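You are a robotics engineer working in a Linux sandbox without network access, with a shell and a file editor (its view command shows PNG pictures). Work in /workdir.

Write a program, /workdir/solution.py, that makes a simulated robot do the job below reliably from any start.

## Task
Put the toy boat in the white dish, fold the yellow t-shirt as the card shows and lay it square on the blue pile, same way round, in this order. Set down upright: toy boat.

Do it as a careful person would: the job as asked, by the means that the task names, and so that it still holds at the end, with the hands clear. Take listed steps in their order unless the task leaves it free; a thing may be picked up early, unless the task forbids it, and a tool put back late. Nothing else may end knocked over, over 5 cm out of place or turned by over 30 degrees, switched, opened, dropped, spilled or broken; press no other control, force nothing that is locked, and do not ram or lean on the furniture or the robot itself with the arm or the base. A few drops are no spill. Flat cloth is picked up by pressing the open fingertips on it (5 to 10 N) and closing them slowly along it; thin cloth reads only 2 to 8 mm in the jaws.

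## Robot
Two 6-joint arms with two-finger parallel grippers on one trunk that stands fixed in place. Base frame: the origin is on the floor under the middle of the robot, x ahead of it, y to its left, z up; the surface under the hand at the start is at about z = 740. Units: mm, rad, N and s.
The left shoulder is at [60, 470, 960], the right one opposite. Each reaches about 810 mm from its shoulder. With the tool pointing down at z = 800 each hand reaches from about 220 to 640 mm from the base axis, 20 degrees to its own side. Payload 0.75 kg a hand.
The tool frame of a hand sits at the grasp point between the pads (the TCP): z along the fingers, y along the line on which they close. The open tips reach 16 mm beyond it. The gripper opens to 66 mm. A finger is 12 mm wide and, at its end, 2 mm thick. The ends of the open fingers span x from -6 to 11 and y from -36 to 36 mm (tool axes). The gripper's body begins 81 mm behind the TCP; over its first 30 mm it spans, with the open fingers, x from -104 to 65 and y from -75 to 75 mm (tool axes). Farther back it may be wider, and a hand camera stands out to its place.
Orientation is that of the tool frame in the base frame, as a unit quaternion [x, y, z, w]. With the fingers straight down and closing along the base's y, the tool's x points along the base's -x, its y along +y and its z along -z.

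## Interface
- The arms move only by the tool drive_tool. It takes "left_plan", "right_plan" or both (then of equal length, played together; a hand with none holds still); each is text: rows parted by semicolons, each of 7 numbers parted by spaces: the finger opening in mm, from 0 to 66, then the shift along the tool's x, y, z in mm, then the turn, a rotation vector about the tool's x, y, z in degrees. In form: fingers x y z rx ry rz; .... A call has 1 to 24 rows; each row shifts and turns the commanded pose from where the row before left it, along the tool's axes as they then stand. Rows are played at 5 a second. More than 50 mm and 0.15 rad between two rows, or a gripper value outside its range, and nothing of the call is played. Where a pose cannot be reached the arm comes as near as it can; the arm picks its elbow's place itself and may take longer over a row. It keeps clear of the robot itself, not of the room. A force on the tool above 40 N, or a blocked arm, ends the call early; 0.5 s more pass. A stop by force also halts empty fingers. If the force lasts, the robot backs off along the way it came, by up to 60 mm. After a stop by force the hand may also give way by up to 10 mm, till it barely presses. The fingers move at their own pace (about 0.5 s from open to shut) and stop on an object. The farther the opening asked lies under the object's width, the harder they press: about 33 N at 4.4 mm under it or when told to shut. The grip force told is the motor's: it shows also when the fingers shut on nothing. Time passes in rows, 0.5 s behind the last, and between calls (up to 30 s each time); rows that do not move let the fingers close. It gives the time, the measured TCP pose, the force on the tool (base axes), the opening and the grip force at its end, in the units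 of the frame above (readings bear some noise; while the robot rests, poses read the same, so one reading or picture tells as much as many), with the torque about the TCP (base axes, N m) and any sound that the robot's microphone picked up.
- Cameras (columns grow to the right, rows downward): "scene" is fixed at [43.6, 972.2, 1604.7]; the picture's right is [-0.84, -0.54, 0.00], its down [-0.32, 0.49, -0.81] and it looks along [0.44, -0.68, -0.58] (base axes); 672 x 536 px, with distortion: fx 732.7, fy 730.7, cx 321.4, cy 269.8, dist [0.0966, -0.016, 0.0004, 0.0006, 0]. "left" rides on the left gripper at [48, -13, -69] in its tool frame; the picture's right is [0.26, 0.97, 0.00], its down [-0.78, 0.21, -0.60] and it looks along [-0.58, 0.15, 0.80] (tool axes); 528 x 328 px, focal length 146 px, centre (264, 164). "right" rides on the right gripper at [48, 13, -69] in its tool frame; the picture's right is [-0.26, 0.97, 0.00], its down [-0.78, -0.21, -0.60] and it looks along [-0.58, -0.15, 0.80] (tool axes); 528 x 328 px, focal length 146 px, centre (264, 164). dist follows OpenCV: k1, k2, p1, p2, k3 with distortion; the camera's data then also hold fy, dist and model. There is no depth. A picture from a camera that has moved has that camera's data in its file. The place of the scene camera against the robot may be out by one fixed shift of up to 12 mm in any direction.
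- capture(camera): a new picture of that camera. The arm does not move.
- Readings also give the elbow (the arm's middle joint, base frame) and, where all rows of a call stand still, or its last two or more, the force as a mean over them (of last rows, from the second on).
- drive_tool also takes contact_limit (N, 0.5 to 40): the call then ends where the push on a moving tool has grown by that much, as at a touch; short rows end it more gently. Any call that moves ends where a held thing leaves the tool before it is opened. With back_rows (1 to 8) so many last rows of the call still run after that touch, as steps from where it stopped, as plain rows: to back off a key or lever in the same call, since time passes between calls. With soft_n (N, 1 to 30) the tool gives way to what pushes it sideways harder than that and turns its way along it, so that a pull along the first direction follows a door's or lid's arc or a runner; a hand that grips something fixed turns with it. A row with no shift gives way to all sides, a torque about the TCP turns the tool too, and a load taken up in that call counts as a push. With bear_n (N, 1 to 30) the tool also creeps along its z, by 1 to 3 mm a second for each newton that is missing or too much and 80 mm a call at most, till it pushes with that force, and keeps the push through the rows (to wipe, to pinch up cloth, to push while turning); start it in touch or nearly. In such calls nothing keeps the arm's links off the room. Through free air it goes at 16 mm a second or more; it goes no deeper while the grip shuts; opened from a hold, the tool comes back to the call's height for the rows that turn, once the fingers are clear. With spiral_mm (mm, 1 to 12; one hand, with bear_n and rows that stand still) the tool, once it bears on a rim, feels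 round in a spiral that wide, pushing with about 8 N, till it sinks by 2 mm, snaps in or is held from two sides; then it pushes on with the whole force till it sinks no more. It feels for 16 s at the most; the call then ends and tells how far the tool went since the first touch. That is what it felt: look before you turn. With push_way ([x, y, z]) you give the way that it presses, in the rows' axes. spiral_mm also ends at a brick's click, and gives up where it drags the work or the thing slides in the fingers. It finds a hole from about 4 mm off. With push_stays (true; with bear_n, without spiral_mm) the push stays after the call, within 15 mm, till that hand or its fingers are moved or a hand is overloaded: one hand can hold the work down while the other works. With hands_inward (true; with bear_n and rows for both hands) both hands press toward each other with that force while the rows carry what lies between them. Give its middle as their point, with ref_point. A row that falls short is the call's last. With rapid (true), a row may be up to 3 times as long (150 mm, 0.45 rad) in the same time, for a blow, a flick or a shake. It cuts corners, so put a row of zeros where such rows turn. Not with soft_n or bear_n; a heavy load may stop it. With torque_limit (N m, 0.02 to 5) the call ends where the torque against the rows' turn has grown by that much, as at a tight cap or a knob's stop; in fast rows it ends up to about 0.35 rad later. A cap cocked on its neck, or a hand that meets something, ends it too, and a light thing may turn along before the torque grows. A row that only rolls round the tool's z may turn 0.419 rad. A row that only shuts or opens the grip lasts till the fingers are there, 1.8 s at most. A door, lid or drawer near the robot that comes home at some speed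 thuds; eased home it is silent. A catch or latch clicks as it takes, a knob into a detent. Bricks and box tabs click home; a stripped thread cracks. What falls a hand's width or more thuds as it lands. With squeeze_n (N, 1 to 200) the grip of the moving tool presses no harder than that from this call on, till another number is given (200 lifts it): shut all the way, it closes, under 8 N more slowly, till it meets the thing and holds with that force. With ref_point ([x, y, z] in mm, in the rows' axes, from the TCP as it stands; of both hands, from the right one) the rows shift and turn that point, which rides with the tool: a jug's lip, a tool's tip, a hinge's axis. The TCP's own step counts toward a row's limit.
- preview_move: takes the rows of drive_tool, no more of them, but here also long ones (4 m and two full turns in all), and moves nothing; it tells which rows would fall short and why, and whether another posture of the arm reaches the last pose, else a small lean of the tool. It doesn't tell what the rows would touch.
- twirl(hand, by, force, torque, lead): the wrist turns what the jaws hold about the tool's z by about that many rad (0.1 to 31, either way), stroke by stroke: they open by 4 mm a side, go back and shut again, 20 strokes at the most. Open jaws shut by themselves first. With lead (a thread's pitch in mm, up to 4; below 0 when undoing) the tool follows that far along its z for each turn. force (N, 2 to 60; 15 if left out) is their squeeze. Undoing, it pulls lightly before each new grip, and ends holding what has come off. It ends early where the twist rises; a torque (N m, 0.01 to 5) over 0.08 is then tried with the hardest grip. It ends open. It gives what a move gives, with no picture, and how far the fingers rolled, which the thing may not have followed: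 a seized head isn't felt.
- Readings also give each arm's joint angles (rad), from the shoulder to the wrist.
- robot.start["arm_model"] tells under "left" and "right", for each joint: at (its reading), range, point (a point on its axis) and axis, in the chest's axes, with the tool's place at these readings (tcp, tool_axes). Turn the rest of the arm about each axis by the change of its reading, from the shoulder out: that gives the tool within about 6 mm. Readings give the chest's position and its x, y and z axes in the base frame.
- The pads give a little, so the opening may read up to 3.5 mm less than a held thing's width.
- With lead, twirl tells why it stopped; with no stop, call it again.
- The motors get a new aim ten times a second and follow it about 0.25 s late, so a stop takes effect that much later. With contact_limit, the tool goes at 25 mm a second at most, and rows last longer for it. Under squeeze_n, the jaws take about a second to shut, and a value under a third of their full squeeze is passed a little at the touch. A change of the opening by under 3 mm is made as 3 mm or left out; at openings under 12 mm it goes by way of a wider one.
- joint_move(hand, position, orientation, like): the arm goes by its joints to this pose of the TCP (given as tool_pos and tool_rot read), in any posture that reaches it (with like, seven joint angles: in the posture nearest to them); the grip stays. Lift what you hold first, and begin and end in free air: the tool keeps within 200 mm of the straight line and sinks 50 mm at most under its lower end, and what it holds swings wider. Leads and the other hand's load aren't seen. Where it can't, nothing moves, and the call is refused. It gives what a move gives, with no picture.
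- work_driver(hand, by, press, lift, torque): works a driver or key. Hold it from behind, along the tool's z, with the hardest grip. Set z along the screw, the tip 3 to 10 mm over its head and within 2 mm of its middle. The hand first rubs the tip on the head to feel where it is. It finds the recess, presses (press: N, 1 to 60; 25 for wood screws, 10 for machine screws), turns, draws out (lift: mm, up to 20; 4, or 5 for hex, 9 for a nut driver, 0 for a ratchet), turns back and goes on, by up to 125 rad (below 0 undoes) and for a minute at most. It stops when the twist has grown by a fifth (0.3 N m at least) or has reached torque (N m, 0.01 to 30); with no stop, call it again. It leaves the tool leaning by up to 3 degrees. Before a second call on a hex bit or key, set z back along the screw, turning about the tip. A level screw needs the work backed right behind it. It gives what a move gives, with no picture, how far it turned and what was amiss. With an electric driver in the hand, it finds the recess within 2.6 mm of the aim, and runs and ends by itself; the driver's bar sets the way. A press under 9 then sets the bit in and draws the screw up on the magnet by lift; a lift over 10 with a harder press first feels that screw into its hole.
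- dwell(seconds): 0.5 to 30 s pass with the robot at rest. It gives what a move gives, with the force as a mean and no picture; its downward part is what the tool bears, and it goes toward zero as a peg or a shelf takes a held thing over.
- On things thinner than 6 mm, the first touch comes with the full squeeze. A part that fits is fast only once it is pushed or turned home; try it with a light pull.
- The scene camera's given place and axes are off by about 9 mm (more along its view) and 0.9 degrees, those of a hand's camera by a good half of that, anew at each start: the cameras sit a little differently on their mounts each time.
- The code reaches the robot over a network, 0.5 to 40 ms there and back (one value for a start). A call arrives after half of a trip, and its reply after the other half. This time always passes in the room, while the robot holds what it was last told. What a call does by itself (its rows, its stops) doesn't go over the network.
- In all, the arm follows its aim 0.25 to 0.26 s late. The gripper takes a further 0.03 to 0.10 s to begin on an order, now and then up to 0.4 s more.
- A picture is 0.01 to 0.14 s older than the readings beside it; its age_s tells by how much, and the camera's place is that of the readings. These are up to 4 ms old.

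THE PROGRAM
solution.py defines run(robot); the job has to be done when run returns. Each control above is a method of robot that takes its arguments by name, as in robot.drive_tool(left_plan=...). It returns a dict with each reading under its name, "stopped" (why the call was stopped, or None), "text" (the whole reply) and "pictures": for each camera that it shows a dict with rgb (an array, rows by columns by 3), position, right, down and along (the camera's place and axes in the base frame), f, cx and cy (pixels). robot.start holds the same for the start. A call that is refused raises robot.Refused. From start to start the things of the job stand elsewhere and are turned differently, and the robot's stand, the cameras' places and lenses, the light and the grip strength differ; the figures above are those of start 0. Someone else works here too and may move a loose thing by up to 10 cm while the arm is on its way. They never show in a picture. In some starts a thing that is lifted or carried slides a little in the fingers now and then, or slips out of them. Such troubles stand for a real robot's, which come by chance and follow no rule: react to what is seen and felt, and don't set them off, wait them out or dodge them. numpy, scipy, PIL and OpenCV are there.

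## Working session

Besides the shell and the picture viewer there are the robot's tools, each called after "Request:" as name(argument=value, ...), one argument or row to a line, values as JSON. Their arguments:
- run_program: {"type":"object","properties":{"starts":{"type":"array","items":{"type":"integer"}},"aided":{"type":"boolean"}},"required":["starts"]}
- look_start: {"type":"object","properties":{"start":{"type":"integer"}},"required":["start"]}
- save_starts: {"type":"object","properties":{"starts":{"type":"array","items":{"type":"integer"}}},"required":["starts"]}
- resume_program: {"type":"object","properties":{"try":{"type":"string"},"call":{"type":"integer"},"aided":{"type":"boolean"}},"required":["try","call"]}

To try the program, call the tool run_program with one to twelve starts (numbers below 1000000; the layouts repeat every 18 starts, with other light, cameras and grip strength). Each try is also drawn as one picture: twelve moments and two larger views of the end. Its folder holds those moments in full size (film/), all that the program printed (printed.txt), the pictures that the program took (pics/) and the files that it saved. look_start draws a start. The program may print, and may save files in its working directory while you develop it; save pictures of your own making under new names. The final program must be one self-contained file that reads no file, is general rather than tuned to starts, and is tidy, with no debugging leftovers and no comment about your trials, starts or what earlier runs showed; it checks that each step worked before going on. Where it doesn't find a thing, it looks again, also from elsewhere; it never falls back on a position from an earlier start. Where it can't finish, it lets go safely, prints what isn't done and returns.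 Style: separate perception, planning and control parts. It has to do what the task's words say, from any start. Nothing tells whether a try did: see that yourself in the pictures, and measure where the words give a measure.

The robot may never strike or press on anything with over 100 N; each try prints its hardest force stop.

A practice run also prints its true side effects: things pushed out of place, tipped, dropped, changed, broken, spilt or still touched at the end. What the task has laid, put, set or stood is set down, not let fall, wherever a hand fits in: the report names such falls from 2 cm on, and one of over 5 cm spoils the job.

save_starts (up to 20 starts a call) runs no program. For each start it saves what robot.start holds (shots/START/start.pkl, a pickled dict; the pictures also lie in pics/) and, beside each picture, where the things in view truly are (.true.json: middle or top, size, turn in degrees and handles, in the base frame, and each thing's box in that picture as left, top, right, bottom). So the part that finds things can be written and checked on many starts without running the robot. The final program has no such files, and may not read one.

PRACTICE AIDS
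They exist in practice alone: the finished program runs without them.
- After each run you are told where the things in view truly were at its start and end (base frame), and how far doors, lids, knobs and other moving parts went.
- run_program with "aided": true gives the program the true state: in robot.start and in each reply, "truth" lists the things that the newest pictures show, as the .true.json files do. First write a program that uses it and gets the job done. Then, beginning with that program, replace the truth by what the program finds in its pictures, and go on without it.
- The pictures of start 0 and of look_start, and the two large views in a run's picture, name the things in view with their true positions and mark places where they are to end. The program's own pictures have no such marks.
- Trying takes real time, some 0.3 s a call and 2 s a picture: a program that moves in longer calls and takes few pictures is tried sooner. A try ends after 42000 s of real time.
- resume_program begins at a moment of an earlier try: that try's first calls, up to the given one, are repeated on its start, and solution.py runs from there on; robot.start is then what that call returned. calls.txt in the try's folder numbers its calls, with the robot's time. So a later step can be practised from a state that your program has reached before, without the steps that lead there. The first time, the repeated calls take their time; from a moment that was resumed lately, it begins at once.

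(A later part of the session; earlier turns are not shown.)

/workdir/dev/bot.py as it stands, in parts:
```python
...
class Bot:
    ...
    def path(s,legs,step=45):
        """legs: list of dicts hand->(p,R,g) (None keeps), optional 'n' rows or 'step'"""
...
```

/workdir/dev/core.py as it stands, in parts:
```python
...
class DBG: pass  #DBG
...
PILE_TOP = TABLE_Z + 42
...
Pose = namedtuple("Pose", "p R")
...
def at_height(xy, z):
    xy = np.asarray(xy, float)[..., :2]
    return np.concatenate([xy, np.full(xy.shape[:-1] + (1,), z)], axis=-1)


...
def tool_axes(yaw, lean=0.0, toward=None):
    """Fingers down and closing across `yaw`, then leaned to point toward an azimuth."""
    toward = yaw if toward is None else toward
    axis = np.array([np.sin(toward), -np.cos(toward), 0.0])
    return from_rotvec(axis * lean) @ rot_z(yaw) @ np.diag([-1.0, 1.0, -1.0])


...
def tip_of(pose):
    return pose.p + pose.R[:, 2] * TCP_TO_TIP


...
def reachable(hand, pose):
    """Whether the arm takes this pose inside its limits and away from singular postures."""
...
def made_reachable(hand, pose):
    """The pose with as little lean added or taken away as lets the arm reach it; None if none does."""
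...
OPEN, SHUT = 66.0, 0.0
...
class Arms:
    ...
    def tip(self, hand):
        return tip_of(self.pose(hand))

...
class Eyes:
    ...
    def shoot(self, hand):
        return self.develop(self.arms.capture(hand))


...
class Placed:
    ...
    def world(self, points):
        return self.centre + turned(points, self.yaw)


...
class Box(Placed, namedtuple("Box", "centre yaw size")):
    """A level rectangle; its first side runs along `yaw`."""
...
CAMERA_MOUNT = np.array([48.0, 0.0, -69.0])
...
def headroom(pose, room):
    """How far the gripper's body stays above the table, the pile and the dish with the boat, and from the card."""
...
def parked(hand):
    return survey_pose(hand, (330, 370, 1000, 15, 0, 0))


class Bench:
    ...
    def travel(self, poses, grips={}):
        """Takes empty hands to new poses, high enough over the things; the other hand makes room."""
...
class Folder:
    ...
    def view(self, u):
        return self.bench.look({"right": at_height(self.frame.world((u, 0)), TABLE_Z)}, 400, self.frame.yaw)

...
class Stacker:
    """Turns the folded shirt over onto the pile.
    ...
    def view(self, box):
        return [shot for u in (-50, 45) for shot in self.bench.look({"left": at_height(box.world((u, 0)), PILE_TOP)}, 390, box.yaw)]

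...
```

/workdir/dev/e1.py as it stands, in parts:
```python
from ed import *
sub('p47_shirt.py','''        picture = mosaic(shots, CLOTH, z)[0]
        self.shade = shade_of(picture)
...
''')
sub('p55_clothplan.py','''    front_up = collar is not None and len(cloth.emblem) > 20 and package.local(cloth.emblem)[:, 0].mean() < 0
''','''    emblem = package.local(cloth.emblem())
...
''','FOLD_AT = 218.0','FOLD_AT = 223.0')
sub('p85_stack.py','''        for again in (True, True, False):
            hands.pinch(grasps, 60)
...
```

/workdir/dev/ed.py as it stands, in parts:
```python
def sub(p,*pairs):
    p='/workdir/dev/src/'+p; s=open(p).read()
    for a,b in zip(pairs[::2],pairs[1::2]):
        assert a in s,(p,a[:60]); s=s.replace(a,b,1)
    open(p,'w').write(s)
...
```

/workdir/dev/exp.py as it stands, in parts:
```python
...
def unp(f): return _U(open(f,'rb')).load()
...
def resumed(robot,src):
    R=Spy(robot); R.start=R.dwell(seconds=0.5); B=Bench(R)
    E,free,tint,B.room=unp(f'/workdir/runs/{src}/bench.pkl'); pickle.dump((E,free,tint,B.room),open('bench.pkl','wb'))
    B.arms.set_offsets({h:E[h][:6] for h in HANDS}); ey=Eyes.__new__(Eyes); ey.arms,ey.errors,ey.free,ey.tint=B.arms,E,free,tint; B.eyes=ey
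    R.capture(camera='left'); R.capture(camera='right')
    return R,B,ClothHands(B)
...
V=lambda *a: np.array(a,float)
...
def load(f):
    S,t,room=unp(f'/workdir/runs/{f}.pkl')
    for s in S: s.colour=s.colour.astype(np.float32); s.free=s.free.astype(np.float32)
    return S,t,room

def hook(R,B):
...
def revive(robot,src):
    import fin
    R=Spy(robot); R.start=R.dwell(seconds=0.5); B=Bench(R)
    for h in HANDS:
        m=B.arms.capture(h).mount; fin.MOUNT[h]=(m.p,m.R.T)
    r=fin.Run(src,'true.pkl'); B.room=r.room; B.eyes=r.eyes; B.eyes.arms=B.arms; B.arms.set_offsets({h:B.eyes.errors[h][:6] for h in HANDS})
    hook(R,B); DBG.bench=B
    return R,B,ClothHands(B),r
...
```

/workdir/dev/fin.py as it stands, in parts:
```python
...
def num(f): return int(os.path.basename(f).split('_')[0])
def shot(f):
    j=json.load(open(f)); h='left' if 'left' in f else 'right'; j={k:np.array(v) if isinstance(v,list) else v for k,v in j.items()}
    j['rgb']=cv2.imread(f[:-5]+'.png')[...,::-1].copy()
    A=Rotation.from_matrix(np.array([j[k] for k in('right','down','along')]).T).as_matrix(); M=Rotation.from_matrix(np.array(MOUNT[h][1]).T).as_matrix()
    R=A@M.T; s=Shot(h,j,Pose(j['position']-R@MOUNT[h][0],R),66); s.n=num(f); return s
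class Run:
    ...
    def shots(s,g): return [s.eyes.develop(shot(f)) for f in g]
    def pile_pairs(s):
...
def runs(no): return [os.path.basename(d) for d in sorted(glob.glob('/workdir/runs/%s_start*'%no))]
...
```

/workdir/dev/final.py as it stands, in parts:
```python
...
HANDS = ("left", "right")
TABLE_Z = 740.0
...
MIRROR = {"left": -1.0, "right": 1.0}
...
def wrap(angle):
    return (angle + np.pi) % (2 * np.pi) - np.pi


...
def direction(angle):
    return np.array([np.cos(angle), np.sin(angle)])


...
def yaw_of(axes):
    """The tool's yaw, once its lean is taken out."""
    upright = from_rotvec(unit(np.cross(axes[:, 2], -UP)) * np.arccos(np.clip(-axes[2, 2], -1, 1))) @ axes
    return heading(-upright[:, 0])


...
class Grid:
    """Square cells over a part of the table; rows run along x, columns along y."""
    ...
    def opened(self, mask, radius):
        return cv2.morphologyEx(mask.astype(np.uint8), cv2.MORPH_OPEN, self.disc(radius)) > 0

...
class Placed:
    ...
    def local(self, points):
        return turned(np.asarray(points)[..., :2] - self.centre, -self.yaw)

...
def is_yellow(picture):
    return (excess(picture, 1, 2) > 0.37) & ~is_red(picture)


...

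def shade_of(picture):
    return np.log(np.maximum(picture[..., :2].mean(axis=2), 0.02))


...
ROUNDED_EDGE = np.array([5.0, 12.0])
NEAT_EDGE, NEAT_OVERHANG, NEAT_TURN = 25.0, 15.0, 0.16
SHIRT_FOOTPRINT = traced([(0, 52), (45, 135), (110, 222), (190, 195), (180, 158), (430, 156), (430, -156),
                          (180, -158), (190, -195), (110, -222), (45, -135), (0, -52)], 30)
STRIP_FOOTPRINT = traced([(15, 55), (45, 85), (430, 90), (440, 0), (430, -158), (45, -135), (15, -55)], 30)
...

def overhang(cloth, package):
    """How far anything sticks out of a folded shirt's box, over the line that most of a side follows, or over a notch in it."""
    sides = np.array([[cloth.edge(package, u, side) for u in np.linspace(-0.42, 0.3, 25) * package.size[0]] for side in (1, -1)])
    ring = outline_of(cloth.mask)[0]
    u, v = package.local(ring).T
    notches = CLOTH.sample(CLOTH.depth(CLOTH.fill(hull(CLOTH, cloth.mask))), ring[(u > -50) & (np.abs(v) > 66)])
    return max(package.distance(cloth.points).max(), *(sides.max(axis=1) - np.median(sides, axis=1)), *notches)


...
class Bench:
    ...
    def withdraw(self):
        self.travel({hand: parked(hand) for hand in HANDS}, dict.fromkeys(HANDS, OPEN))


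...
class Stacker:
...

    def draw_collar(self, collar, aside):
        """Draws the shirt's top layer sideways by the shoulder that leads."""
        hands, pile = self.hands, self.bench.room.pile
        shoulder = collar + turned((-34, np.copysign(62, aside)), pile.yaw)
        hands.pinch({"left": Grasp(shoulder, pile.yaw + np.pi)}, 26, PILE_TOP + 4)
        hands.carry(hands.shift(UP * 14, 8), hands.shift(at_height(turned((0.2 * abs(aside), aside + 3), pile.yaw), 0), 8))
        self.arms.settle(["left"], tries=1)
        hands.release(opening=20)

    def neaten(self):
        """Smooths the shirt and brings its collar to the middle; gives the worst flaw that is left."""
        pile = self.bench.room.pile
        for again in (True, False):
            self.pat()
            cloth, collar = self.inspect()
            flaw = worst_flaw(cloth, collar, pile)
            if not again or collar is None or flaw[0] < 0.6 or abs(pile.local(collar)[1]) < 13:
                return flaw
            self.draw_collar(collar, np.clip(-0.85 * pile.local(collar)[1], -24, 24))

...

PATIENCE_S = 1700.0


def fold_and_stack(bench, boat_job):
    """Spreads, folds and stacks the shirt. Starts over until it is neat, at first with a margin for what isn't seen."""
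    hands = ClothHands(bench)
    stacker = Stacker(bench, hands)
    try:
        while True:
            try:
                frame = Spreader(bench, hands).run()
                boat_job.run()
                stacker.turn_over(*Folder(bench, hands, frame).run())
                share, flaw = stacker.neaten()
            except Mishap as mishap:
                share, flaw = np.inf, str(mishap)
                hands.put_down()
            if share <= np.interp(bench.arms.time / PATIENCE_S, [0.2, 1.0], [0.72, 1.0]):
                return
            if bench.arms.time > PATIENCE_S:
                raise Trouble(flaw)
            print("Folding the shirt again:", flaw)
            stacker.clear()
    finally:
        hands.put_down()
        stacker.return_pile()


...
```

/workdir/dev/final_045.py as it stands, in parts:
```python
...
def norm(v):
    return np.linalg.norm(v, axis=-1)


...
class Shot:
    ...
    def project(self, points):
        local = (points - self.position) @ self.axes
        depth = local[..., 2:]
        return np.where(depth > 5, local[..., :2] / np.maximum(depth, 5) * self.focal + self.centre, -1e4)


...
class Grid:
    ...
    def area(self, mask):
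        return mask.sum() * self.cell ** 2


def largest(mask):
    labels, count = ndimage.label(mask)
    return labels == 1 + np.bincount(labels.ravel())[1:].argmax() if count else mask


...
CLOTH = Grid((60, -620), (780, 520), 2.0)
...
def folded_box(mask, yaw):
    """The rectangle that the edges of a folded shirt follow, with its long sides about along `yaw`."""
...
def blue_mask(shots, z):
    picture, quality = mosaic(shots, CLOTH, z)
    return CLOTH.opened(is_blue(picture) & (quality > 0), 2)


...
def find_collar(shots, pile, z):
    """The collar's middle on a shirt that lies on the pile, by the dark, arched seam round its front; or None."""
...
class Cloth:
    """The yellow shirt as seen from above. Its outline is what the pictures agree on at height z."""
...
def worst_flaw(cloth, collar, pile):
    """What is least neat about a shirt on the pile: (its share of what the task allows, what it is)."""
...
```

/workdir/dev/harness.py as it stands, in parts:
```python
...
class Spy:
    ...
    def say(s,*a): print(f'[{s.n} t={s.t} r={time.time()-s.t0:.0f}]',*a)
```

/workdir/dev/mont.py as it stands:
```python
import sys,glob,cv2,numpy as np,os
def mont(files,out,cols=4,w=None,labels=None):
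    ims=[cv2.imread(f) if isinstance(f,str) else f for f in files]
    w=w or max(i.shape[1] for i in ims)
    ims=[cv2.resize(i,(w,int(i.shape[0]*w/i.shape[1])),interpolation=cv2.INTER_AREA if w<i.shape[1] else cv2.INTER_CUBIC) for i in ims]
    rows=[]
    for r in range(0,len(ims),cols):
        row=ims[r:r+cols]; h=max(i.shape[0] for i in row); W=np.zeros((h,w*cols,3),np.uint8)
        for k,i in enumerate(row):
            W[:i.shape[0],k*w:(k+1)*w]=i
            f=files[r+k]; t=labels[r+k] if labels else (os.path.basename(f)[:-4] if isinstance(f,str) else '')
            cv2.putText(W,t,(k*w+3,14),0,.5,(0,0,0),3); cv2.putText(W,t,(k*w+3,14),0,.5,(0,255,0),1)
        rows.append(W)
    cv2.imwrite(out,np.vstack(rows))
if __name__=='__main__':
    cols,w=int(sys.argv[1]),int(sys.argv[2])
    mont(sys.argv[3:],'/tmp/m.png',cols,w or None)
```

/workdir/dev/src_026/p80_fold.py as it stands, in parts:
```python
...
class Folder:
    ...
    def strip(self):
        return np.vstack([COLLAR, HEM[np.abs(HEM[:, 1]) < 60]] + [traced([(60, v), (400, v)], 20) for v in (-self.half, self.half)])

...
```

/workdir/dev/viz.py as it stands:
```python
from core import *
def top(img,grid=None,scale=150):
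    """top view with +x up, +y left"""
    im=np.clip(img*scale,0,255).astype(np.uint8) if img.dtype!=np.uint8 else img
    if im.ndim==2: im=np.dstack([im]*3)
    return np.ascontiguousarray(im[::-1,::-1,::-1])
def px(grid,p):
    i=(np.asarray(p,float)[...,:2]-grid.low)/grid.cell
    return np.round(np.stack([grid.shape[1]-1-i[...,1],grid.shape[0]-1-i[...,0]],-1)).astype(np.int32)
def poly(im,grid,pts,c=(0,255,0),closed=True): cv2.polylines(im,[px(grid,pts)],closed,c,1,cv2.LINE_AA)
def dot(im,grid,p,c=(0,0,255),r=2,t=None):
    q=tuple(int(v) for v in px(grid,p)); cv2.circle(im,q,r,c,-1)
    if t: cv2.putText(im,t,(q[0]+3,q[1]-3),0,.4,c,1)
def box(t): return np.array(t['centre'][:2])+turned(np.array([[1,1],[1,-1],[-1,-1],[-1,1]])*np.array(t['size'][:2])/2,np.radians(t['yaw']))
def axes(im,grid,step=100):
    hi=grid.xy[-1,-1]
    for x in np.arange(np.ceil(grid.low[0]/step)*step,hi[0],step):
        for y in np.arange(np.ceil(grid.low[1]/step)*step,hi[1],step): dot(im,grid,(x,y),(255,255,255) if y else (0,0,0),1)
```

View /tmp/m.png

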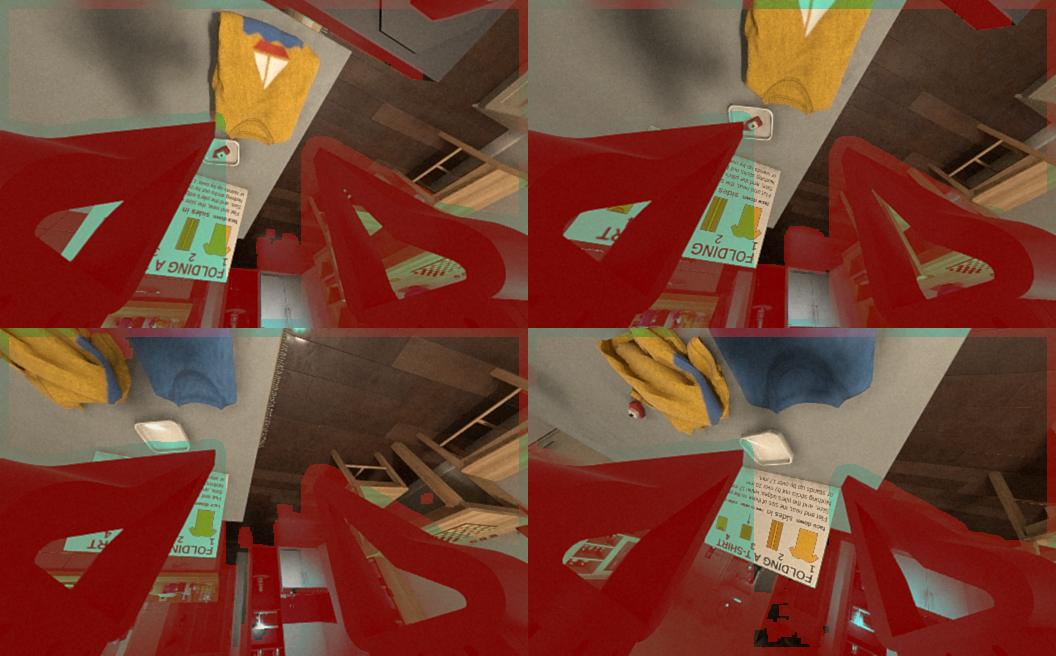

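```bash
cd /workdir/dev; cat > ../solution.py <<'E'
import sys; sys.path.insert(0,'/workdir/dev')
from exp import *
import copy
SRC={232:'045_start232',231:'045_start231',234:'045_start234',184:'042_start184'}
def poses(p,side):
    t=p.yaw-side*np.pi/2
    for name,axes,off,dz in (('D',tool_axes(p.yaw,0.2,t),200,200),('B',tool_axes(p.yaw,0.5,t),250,140),('A',tool_axes(p.yaw,0.6,t),190,105),('E',tool_axes(p.yaw-side*0.8,0.8,t),210,105),('C',tool_axes(t,1.05),200,95)):
        cam=at_height(p.world((0,side*(p.size[1]/2+off))),PILE_TOP+dz)
        yield name,Pose(cam-axes@CAMERA_MOUNT,axes)
def run(robot):
    no=int(os.getcwd().split('start')[-1].split('_')[0]); src=SRC[no]
    R,B,H=(revive(robot,src) if src.startswith('045') else resumed(robot,src))[:3]
    DBG.R=R; hook(R,B); out={}
    try:
        K=Stacker(B,H); K.view(B.room.pile); t=R.truth['folded blue t-shirt']; print(t,B.room.pile)
        p=Box(V(*t['centre'][:2]),np.radians(t['yaw']+90),V(222,180)); B.room=B.room._replace(pile=p)
        out['top']=K.view(p)
        for side,hand in ((1,'left'),(-1,'right')):
            for name,pose in poses(p,side):
                try:
                    B.travel({hand:pose},{hand:OPEN}); out[name+hand]=B.eyes.shoot(hand); R.say(name,hand,reachable(hand,pose),B.arms.tip(hand))
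                except Trouble as e: print(name,hand,e)
            B.travel({hand:parked(hand)})
    except Exception: traceback.print_exc(file=sys.stdout)
    pickle.dump((out,R.truth,B.room),open('side.pkl','wb')); print(R.truth.get('yellow t-shirt'))
E
cat > t101.py <<'E'
import sys; sys.path.insert(0,'/workdir')
from solution import *
rooms={n%18:r for n,r in sorted(pickle.load(open('rooms2.pkl','rb')).items())}
for k,room in rooms.items():
    p=room.pile; print(k,[(h[0]+n,int(reachable(h,pose)),made_reachable(h,pose) is not None and round(headroom(made_reachable(h,pose),room)),round(tip_of(pose)[2])) for side,h in ((1,'left'),(-1,'right')) for n,pose in poses(p,side)])
E
python3 t101.py; for s in 045_start231 045_start234 042_start184; do tail -1 ../runs/$s/calls.txt; done; grep -n "folded blue" ../runs/042_start184/out.txt | tail -1
```

```text
0 [('lD', 1, 226, 899), ('lB', 1, 157, 847), ('lA', 1, 115, 817), ('lE', 1, 117, 852), ('lC', 1, 120, 876), ('rD', 0, 209, 899), ('rB', 1, 157, 847), ('rA', 0, 110, 817), ('rE', 1, 117, 852), ('rC', 1, 120, 876)]
1 [('lD', 1, 226, 899), ('lB', 1, 157, 847), ('lA', 1, 115, 817), ('lE', 1, 117, 852), ('lC', 1, 120, 876), ('rD', 1, 226, 899), ('rB', 1, 157, 847), ('rA', 1, 115, 817), ('rE', 1, 117, 852), ('rC', 1, 120, 876)]
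2 [('lD', 1, 226, 899), ('lB', 1, 157, 847), ('lA', 1, 115, 817), ('lE', 1, 117, 852), ('lC', 1, 120, 876), ('rD', 1, 226, 899), ('rB', 1, 157, 847), ('rA', 1, 115, 817), ('rE', 1, 117, 852), ('rC', 1, 120, 876)]
3 [('lD', 1, 226, 899), ('lB', 1, 157, 847), ('lA', 1, 115, 817), ('lE', 1, 117, 852), ('lC', 1, 120, 876), ('rD', 1, 226, 899), ('rB', 1, 157, 847), ('rA', 1, 115, 817), ('rE', 1, 117, 852), ('rC', 1, 120, 876)]
4 [('lD', 0, 166, 899), ('lB', 0, 93, 847), ('lA', 0, 76, 817), ('lE', 0, 100, 852), ('lC', 0, 111, 876), ('rD', 1, 226, 899), ('rB', 1, 157, 847), ('rA', 1, 115, 817), ('rE', 0, 129, 852), ('rC', 0, 147, 876)]
5 [('lD', 1, 226, 899), ('lB', 1, 157, 847), ('lA', 1, 115, 817), ('lE', 1, 117, 852), ('lC', 1, 120, 876), ('rD', 1, 226, 899), ('rB', 1, 157, 847), ('rA', 1, 115, 817), ('rE', 1, 117, 852), ('rC', 1, 120, 876)]
6 [('lD', 1, 226, 899), ('lB', 1, 157, 847), ('lA', 1, 115, 817), ('lE', 1, 117, 852), ('lC', 1, 120, 876), ('rD', 1, 226, 899), ('rB', 1, 157, 847), ('rA', 1, 115, 817), ('rE', 1, 117, 852), ('rC', 1, 120, 876)]
7 [('lD', 1, 226, 899), ('lB', 1, 157, 847), ('lA', 1, 115, 817), ('lE', 1, 117, 852), ('lC', 1, 120, 876), ('rD', 0, 217, 899), ('rB', 1, 157, 847), ('rA', 1, 115, 817), ('rE', 1, 117, 852), ('rC', 0, 126, 876)]
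8 [('lD', 1, 226, 899), ('lB', 1, 157, 847), ('lA', 1, 115, 817), ('lE', 1, 117, 852), ('lC', 1, 120, 876), ('rD', 0, 196, 899), ('rB', 1, 157, 847), ('rA', 0, 94, 817), ('rE', 0, 112, 852), ('rC', 1, 120, 876)]
9 [('lD', 1, 226, 899), ('lB', 1, 157, 847), ('lA', 1, 115, 817), ('lE', 1, 117, 852), ('lC', 1, 120, 876), ('rD', 0, 225, 899), ('rB', 1, 157, 847), ('rA', 1, 115, 817), ('rE', 1, 117, 852), ('rC', 1, 120, 876)]
10 [('lD', 1, 226, 899), ('lB', 1, 157, 847), ('lA', 1, 115, 817), ('lE', 1, 117, 852), ('lC', 1, 120, 876), ('rD', 0, 223, 899), ('rB', 1, 157, 847), ('rA', 1, 115, 817), ('rE', 1, 117, 852), ('rC', 1, 120, 876)]
11 [('lD', 1, 226, 899), ('lB', 1, 157, 847), ('lA', 1, 115, 817), ('lE', 1, 117, 852), ('lC', 1, 120, 876), ('rD', 1, 226, 899), ('rB', 1, 157, 847), ('rA', 1, 115, 817), ('rE', 1, 117, 852), ('rC', 1, 120, 876)]
12 [('lD', 1, 226, 899), ('lB', 1, 157, 847), ('lA', 1, 115, 817), ('lE', 1, 117, 852), ('lC', 1, 120, 876), ('rD', 1, 226, 899), ('rB', 1, 157, 847), ('rA', 1, 115, 817), ('rE', 1, 117, 852), ('rC', 1, 120, 876)]
13 [('lD', 1, 226, 899), ('lB', 1, 157, 847), ('lA', 1, 115, 817), ('lE', 1, 117, 852), ('lC', 1, 120, 876), ('rD', 1, 226, 899), ('rB', 1, 157, 847), ('rA', 1, 115, 817), ('rE', 1, 117, 852), ('rC', 1, 120, 876)]
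15 [('lD', 1, 226, 899), ('lB', 1, 157, 847), ('lA', 1, 115, 817), ('lE', 1, 117, 852), ('lC', 1, 120, 876), ('rD', 1, 226, 899), ('rB', 1, 157, 847), ('rA', 1, 115, 817), ('rE', 1, 117, 852), ('rC', 1, 120, 876)]
16 [('lD', 1, 226, 899), ('lB', 1, 157, 847), ('lA', 1, 115, 817), ('lE', 1, 117, 852), ('lC', 1, 120, 876), ('rD', 0, 205, 899), ('rB', 1, 157, 847), ('rA', 1, 115, 817), ('rE', 1, 117, 852), ('rC', 1, 120, 876)]
17 [('lD', 1, 226, 899), ('lB', 1, 157, 847), ('lA', 1, 115, 817), ('lE', 1, 117, 852), ('lC', 1, 120, 876), ('rD', 0, 213, 899), ('rB', 1, 157, 847), ('rA', 1, 115, 817), ('rE', 1, 117, 852), ('rC', 1, 120, 876)]
14 [('lD', 1, 226, 899), ('lB', 1, 157, 847), ('lA', 1, 115, 817), ('lE', 1, 117, 852), ('lC', 1, 120, 876), ('rD', 1, 226, 899), ('rB', 1, 157, 847), ('rA', 1, 115, 817), ('rE', 1, 117, 852), ('rC', 1, 120, 876)]
254 332.7 s drive_tool
303 400.4 s drive_tool
241 307.7 s drive_tool
1:[32 t=23.1 r=39] surveyed Box(centre=array([535.4, 129.8]), yaw=np.float64(-0.7517029837584115), size=array([212. , 189.8])) {'name': 'folded blue t-shirt', 'centre': [547.0, 131.0, 771.0], 'size': [189.0, 229.0, 21.0], 'yaw': -133.0, 'tilt': 0, 'foot_top_z': [761.0, 782.0]}
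```

Request:
resume_program(
  try="045_start232",
  call=547,
  aided=true,
)

```text
start 232: the program ran to its end; ended at 763 s after 37 calls; force stops 0; side effects: none; picture: runs/046_start232/film.png
truly, at the start (base frame, mm): toy boat middle [470.0, -204.0, 757.0], turned 123.0 degrees; white dish top [562.0, 176.0, 745.0], turned -74.0 degrees; yellow t-shirt middle [422.0, 36.0, 768.0], its own corners (two of the hem, then the upper outer ends) [[369.0, 74.0, 742.0], [366.0, -17.0, 742.0], [386.0, -53.0, 741.0], [409.0, 129.0, 741.0]], the middle of its top edge [509.0, -17.0, 742.0], 21% lying open; folded blue t-shirt middle [345.0, 276.0, 771.0], turned -83.0 degrees; folded blue t-shirt middle [347.0, 271.0, 750.0], turned -86.0 degrees; white dish middle [562.0, 176.0, 751.0], turned -74.0 degrees
truly, at the end (base frame, mm): toy boat middle [549.0, 220.0, 762.0], turned -43.0 degrees; white dish top [543.0, 220.0, 745.0], turned -75.0 degrees; yellow t-shirt middle [321.0, 280.0, 792.0], its own corners (two of the hem, then the upper outer ends) [[390.0, 382.0, 756.0], [381.0, 214.0, 788.0], [346.0, 274.0, 793.0], [335.0, 346.0, 793.0]], the middle of its top edge [451.0, 295.0, 783.0], 34% lying open; folded blue t-shirt middle [341.0, 277.0, 771.0], turned -82.0 degrees; folded blue t-shirt middle [345.0, 284.0, 750.0], turned -82.0 degrees; white dish middle [543.0, 220.0, 751.0], turned -75.0 degrees
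```

```bash
cd /workdir/dev; cp final_045.py /tmp/final_045.py; cat ../runs/046_start232/out.txt; cat > t102.py <<'E'
from exp import *
from mont import mont
out,T,room=unp('/workdir/runs/%s/side.pkl'%sys.argv[1]); p=room.pile
ims=[];L=[];st=[]
for k,s in out.items():
    if k=='top': continue
    side=1 if 'left' in k else -1
    im=s.rgb[:190,:,::-1].copy()
    u,z=np.meshgrid(np.arange(-132,132,.5),np.arange(45,-65,-.5))
    P=np.dstack([p.world(np.dstack([u,np.full_like(u,side*94.)])),PILE_TOP+z])
    f=cv2.remap(s.rgb[...,::-1].copy(),s.project(P).astype(np.float32),None,cv2.INTER_CUBIC); f=np.clip(f*1.5,0,255).astype(np.uint8); f[90,::4]=(0,0,255); f[174,::4]=(0,0,255)
    ims.append(np.vstack([im,f])); L.append(k)
mont(ims,'/tmp/m.png',4,None,L)
E
python3 t102.py 046_start232
```

```text
{'name': 'folded blue t-shirt', 'centre': [341.0, 277.0, 771.0], 'size': [189.0, 229.0, 21.0], 'yaw': -82.0, 'tilt': 0, 'foot_top_z': [761.0, 782.0]} Box(centre=array([336.8, 276.5]), yaw=np.float64(0.13255153621045318), size=array([215.9, 178.9]))
[15 t=743.7 r=19] D left True [348.9 553.7 895.8]
[17 t=745.1 r=20] B left True [342.1 576.3 842.8]
[19 t=746.5 r=21] A left True [355.  516.1 817.3]
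[21 t=748.1 r=23] E left True [339.6 490.9 844.7]
[23 t=749.7 r=24] C left True [314.  466.2 872. ]
[28 t=755.1 r=28] D right False [425.2   7.1 885. ]
[30 t=756.5 r=29] B right True [425.9 -17.4 823.1]
[32 t=757.9 r=30] A right True [415.9  47.7 804. ]
[34 t=759.5 r=32] E right True [399.5  64.5 827.8]
[36 t=761.1 r=33] C right True [365.3  81.6 851.7]
{'name': 'yellow t-shirt', 'centre': [321.0, 280.0, 792.0], 'corners': [[445.0, 195.0, 789.0], [421.0, 398.0, 776.0], [223.0, 363.0, 790.0], [232.0, 168.0, 799.0]], 'top_z': 816.0, 'own_corners': [[390.0, 382.0, 756.0], [381.0, 214.0, 788.0], [346.0, 274.0, 793.0], [335.0, 346.0, 793.0]], 'lies_open': 0.34, 'neck': [451.0, 295.0, 783.0]}
```

View /tmp/m.png

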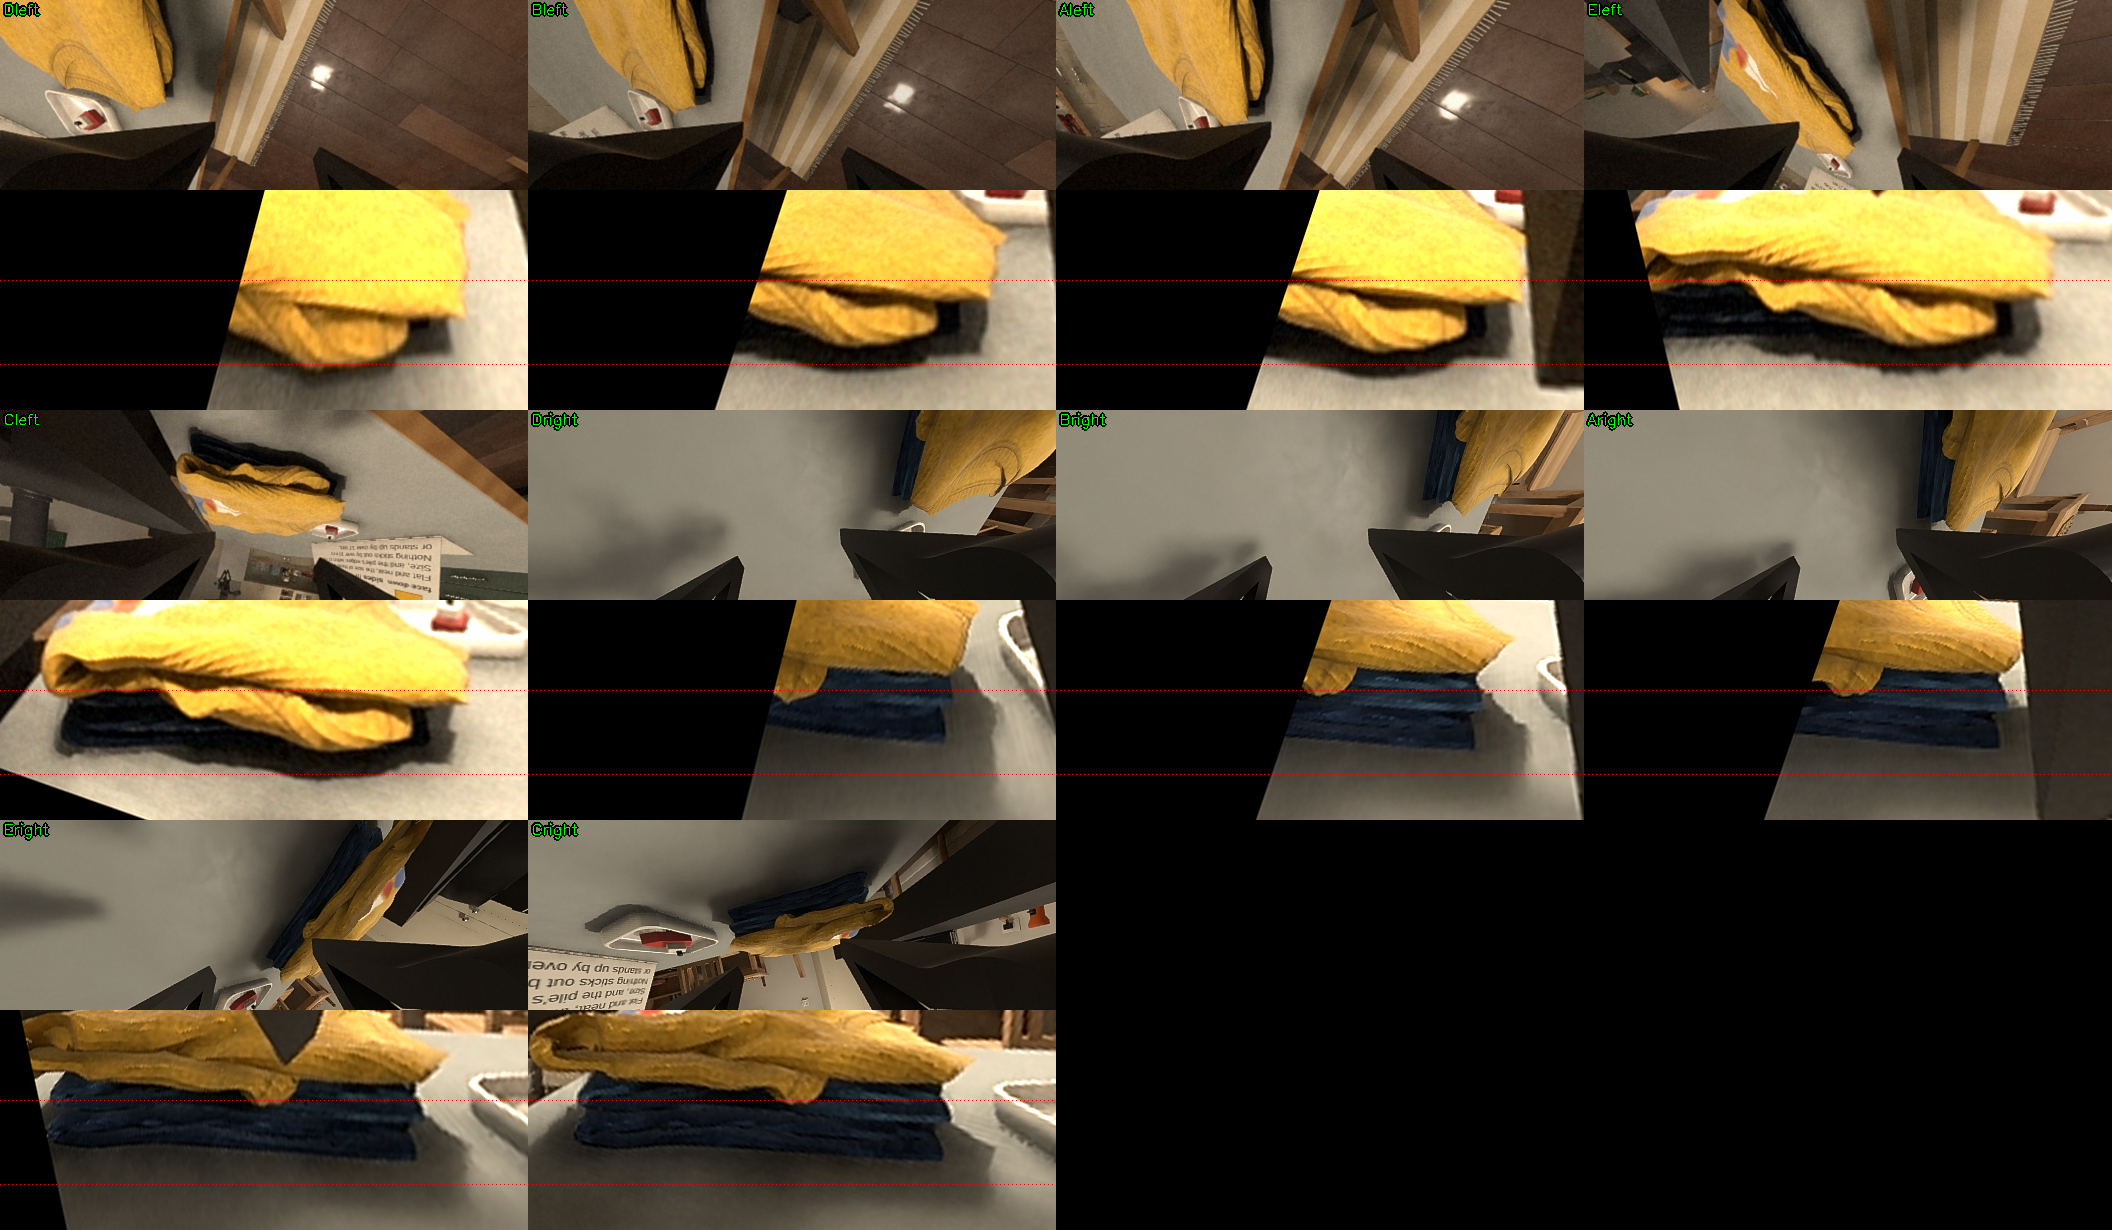

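```bash
cd /workdir; cp dev/final_045.py solution.py; for d in runs/045_start*; do echo $d $(tail -1 $d/calls.txt) $(stat -c %y $d/solution.py | cut -c12-19) $(stat -c %y $(ls -tr $d/pics/* | head -1) | cut -c12-19) $(stat -c %y $(ls -t $d/pics/* | head -1) | cut -c12-19); done; cd dev; cat > t103.py <<'E'
from fin import *
import io,contextlib
np.set_printoptions(precision=0,suppress=True,linewidth=200)
for d in runs(sys.argv[1]):
    r=Run(d); pile=r.room.pile; out=[]
    for g in r.pile_pairs():
        S=r.shots(g); b=largest(blue_mask(S,PILE_TOP-6))
        if CLOTH.area(b)>25000: pile=folded_box(b,pile.yaw); fresh=2; continue
        if fresh and norm((S[0].position+S[1].position)[:2]/2-pile.centre)<200:
            fresh-=1
            with contextlib.redirect_stdout(io.StringIO()) as o:
                try: w=worst_flaw(Cloth(S,r.room._replace(pile=pile),PILE_TOP+16),find_collar(S,pile,PILE_TOP+16),pile)
                except Mishap: continue
            out.append('%d %s %s'%(num(g[0]),pile.centre,o.getvalue()[o.getvalue().rfind('['):].strip()))
    print(d,*out,sep='\n    ')
E
python3 t103.py 045; cat mock.py
```

```text
runs/045_start230 496 672.2 s drive_tool 18:45:51 00:00:00 00:00:00
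runs/045_start231 254 332.7 s drive_tool 18:45:50 00:00:00 00:00:00
runs/045_start232 547 727.2 s drive_tool 18:45:51 00:00:00 00:00:00
runs/045_start233 530 719.5 s drive_tool 18:45:52 00:00:00 00:00:00
runs/045_start234 303 400.4 s drive_tool 18:45:52 00:00:00 00:00:00
runs/045_start235 278 360.8 s drive_tool 18:45:37 00:00:00 00:00:00
runs/045_start236 289 380.8 s drive_tool 18:45:52 00:00:00 00:00:00
runs/045_start237 559 757.4 s drive_tool 18:45:37 00:00:00 00:00:00
runs/045_start238 291 395.7 s drive_tool 18:45:36 00:00:00 00:00:00
runs/045_start239 282 359.7 s drive_tool 18:45:37 00:00:00 00:00:00
runs/045_start240 246 318.6 s drive_tool 18:45:37 00:00:00 00:00:00
runs/045_start241 857 1182.3 s drive_tool 18:45:37 00:00:00 00:00:00
045_start230
    277 [375. 163.] [123.  73.  80.  50.  45.]
    306 [375. 163.] [114.  78.  65.  33.  35.]
    529 [375. 163.] [34. 68. 18. 54. 66.]
045_start231
    264 [337. 282.] [17. 20.  6. 30. 14.]
    282 [337. 282.] [ 23. 275.  46.  32.   8.]
045_start232
    301 [343. 216.] [76. 55. 67. 49. 29.]
    305 [343. 216.] [74. 52. 66. 51. 19.]
    574 [344. 209.] [75. 64. 30. 45. 11.]
    592 [344. 209.] [ 74. 326.  19.  45.   8.]
045_start233
    282 [363. 194.] [ 3. 49. 82. 65.  6.]
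    286 [363. 194.] [ 3. 47. 84. 73.  7.]
    529 [375. 177.] [31. 44. 23. 61. 92.]
    556 [375. 177.] [18. 34. 13. 38.  0.]
045_start234
    279 [370. 169.] [73. 67. 36. 46. 43.]
    318 [370. 169.] [66. 52. 15. 44. 25.]
045_start235
    289 [332. 251.] [34. 59. 25. 44. 15.]
    307 [332. 251.] [ 40. 145.  17.  42.  14.]
045_start236
    273 [360. 178.] [48. 44. 67. 53. 49.]
    302 [360. 178.] [47. 38. 61. 62. 31.]
045_start237
    279 [309. 257.] [ 82.  83.  89.  55. 173.]
    307 [309. 257.] [ 80.  59.  79.  49. 142.]
    559 [310. 261.] [18. 37. 22. 84. 38.]
    595 [310. 261.] [32. 40.  4. 72. 10.]
045_start238
    286 [546. 138.] [102. 145.  59.  34. 103.]
    315 [546. 138.] [39. 66.  0. 29. 11.]
045_start239
    294 [335. 252.] [61. 61. 24. 26. 23.]
    312 [335. 252.] [ 53. 268.  32.  20.  53.]
045_start240
    265 [356. 205.] [49. 63. 29. 40.  3.]
045_start241
    280 [363. 279.] [79. 72. 24. 62.  8.]
    284 [363. 279.] [79. 72. 24. 62. 31.]
    570 [366. 266.] [ 45. 122.  33.  36.  51.]
    598 [366. 266.] [ 25. 116.  40.  45.  30.]
    865 [373. 261.] [32. 34. 27. 42. 74.]
    892 [373. 261.] [27. 32.  1. 28. 11.]
from exp import *
import io,contextlib,core
class Fake:
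    """A robot that follows its commands exactly; records the closest approach of the two grippers."""
    class Refused(Exception): pass
    def __init__(s):
        s.P={h:parked(h) for h in HANDS}; s.o={h:66. for h in HANDS}; s.t=0.; s.held=0.; s.start=s.last=s.reply(); s.near=1e9; s.lean=0; s.trace=[]
    def reply(s):
        r={'time_s':s.t,'stopped':None,'text':''}
        for h in HANDS: r.update({h+'_tool_pos':s.P[h].p,h+'_tool_rot':Rotation.from_matrix(s.P[h].R).as_quat(),h+'_opening':max(s.o[h],3.),h+'_wrist_force':[0,0,0],h+'_grasp_force':0})
        s.last=r; return r
    def drive_tool(s,**kw):
        rows={h:[np.array(r.split(),float) for r in kw[h+'_plan'].split(';')] for h in HANDS if h+'_plan' in kw}
        n=len(list(rows.values())[0]); k=3 if kw.get('rapid') else 1; t=s.t
        for i in range(n):
            for h in rows:
                r=rows[h][i]; assert norm(r[1:4])<=50*k and np.radians(norm(r[4:]))<=0.15*k,(r,kw.keys())
                s.P[h]=Pose(s.P[h].p+s.P[h].R@r[1:4],s.P[h].R@from_rotvec(np.radians(r[4:]))); s.o[h]=r[0]
            b={h:[s.P[h].p+s.P[h].R@np.array(c) for c in itertools.product((-90,0,65),(-70,0,70),(-85,-130))] for h in HANDS}
            s.near=min(s.near,norm(np.array(b['left'])[:,None]-np.array(b['right'])).min()); s.trace.append(dict(s.P))
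        s.t+=n*0.2+0.5
        if min(s.o.values())<1: s.held+=s.t-t
        return s.reply()
    def joint_move(s,hand,position,orientation):
        s.P[hand]=Pose(np.array(position),Rotation.from_quat(orientation).as_matrix()); s.t+=0.8; return s.reply()
def bench(room):
    R=Fake(); B=Bench(R); B.room=room; B.arms.adrift=set()
    class E:
        def shoot(s,h): return None
    B.eyes=E(); DBG.show=lambda *a,**k:None; DBG.scene=lambda *a:None
    return R,B,ClothHands(B)
def fake(poly):
    c=Cloth.__new__(Cloth); c.mask=CLOTH.fill(np.asarray(poly,float)); c.points=CLOTH.xy[c.mask]; c.depth_map=CLOTH.depth(c.mask); return c
rooms=unp('/workdir/dev/rooms.pkl'); DBG.variant=0
DBG.hands=lambda *a:None; DBG.lift_first=0
core.BOTH_FLAPS=3.5
_rs=np.random.default_rng(3)
def _snagged(s,hand):
    for grip in (OPEN,SHUT): s.arms.move(Leg(grips={hand:grip},rows=3))
    return _rs.random()<0.5
ClothHands.snagged=_snagged
```

```bash
cd /workdir/dev; cat ed.py; PYTHONPATH=. python3 - <<'E'
from ed import *
sub('p47_shirt.py','''def shade_of(picture):''','''def droop(shot, pile):
    """How far below the pile's top yellow cloth shows on the long side that faces the camera."""
    face = Grid((-pile.size[0] / 2, TABLE_Z), (pile.size[0] / 2, PILE_TOP + 30), 1.0)
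    u, z = np.moveaxis(face.xy, -1, 0)
    v = np.full_like(u, np.copysign(pile.size[1] / 2 + 5, pile.local(shot.position)[1]))
    pixels = shot.project(np.dstack([pile.world(np.dstack([u, v])), z])).astype(np.float32)
    yellow = face.opened(is_yellow(cv2.remap(shot.colour, pixels, None, cv2.INTER_LINEAR)), 3)
    return PILE_TOP - z[ndimage.binary_propagation(yellow & (z > PILE_TOP - 12), mask=yellow)].min(initial=PILE_TOP)


def shade_of(picture):''')
sub('p55_clothplan.py','''def overhang(cloth, package):''','''def side_view_pose(room, hand):
    """Has a hand's camera look at its own side of the pile from low beside it; None if the arm doesn't get there."""
    pile, side = room.pile, -MIRROR[hand]
    for turn in (1.4, 1.2, 1.6, 1.0, 1.8, 0.8, 2.0):
        axes, (back, aside) = tool_axes(pile.yaw - side * turn, 1.05), 300 * direction(turn)
        pose = Pose(at_height(pile.world((-back, side * aside)), PILE_TOP + 0.3 * aside) - axes @ CAMERA_MOUNT, axes)
        if reachable(hand, pose) and headroom(pose, room) > 50:
            return pose
    return None


def overhang(cloth, package):''',
'''NEAT_EDGE, NEAT_OVERHANG, NEAT_TURN = 25.0, 15.0, 0.16
''','''NEAT_EDGE, NEAT_OVERHANG, NEAT_TURN = 25.0, 15.0, 0.16
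NATURAL_DROOP = 10.0
''')
sub('p85_stack.py','''    def draw_collar(self, collar, aside):''','''    def inspect_sides(self):
        """The flaw that a view from above misses: a lower layer that hangs down beside the pile."""
        bench = self.bench
        poses = {hand: pose for hand in HANDS if (pose := side_view_pose(bench.room, hand))}
        bench.withdraw()
        bench.travel(poses)
        hanging = max((droop(bench.eyes.shoot(hand), bench.room.pile) for hand in poses), default=0.0)
        print('droop', hanging, list(poses))  #DBG
        bench.withdraw()
        return (hanging - NATURAL_DROOP) / NEAT_OVERHANG, "it hangs down the pile's side"

    def draw_collar(self, collar, aside):''',
'''                return flaw
            self.draw_collar''','''                return max(flaw, self.inspect_sides())
            self.draw_collar''',
'''PATIENCE_S = 1700.0
''','''PATIENCE_S = 1700.0
CARD_SHARE = 17.0 / NEAT_EDGE
''',
'''Starts over until it is neat, at first with a margin for what isn't seen.''','''Starts over until it is neat, at first by the card's tighter limits.''',
'''[0.2, 1.0], [0.72, 1.0]''','''[0.45, 1.0], [CARD_SHARE, 1.0]''')
E
python3 build.py; python3 lint.py; python3 -V; grep -c ':=' final.py
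cat > t104.py <<'E'
from exp import *
out,T,room=unp('/workdir/runs/046_start232/side.pkl'); p=room.pile
for k,s in out.items():
    if k!='top': print(k,droop(s,p))
rooms={n%18:r for n,r in sorted(pickle.load(open('rooms2.pkl','rb')).items())}
for k,room in rooms.items():
    o=[]
    for a in (0,50,100,150):
        r=room._replace(pile=room.pile._replace(centre=room.pile.world((0,-a))))
        o.append([(lambda q:q and round(float(wrap(yaw_of(q.R)-r.pile.yaw)),1))(side_view_pose(r,h)) for h in HANDS])
    print(k,o)
E
python3 t104.py
```

```text
def sub(p,*pairs):
    p='/workdir/dev/src/'+p; s=open(p).read()
    for a,b in zip(pairs[::2],pairs[1::2]):
        assert a in s,(p,a[:60]); s=s.replace(a,b,1)
    open(p,'w').write(s)
def between(p,a,b,new):
    p='/workdir/dev/src/'+p; s=open(p).read(); i=s.index(a); j=s.index(b,i) if b else len(s)
    open(p,'w').write(s[:i]+new+s[j:])
undefined top u
longest 135 over120 42 over130 5
Python 3.13.15
1
Dleft 42.0
Bleft 33.0
Aleft 37.0
Eleft 35.0
Cleft 31.0
Dright 2.0
Bright 0.0
Aright 1.0
Eright 0.0
Cright 0.0
0 [[-1.4, 1.4], [-1.4, 1.4], [-1.4, 1.4], [-1.4, 1.4]]
1 [[-1.4, 1.6], [-1.4, 1.6], [-1.4, 1.6], [-1.4, 1.6]]
2 [[-1.4, 1.4], [-1.4, 1.4], [-1.4, 1.4], [-1.6, 1.4]]
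3 [[-1.4, 1.6], [-1.4, 1.6], [-1.4, 1.6], [-1.4, 1.6]]
4 [[-1.0, 1.2], [-1.0, 1.2], [-1.2, 1.2], [-1.2, 1.2]]
5 [[-1.4, 1.6], [-1.4, 1.6], [-1.4, 1.6], [-1.4, 1.6]]
6 [[-1.4, 1.6], [-1.4, 1.6], [-1.4, 1.6], [-1.4, 1.6]]
7 [[-1.4, 1.2], [-1.4, 1.2], [-1.4, 1.8], [-1.4, 1.8]]
8 [[-1.4, 1.2], [-1.4, 1.2], [-1.4, 1.6], [-1.4, 1.6]]
9 [[-1.4, 1.6], [-1.4, 1.6], [-1.4, 1.6], [-1.4, 1.6]]
10 [[-1.4, 1.4], [-1.4, 1.4], [-1.4, 1.4], [-1.4, 1.4]]
11 [[-1.4, 1.6], [-1.4, 1.6], [-1.4, 1.6], [-1.4, 1.6]]
12 [[-1.4, 1.6], [-1.4, 1.6], [-1.4, 1.6], [-1.4, 1.6]]
13 [[-1.4, 1.6], [-1.4, 1.6], [-1.4, 1.6], [-1.4, 1.6]]
15 [[-1.4, 1.2], [-1.4, 1.8], [-1.4, 1.8], [-1.4, 1.8]]
16 [[-1.4, 1.4], [-1.4, 1.4], [-1.4, 1.4], [-1.4, 1.4]]
17 [[-1.4, 1.4], [-1.4, 1.4], [-1.4, 1.4], [-1.4, 1.4]]
14 [[-1.4, 1.6], [-1.4, 1.6], [-1.4, 1.4], [-1.4, 1.4]]
```

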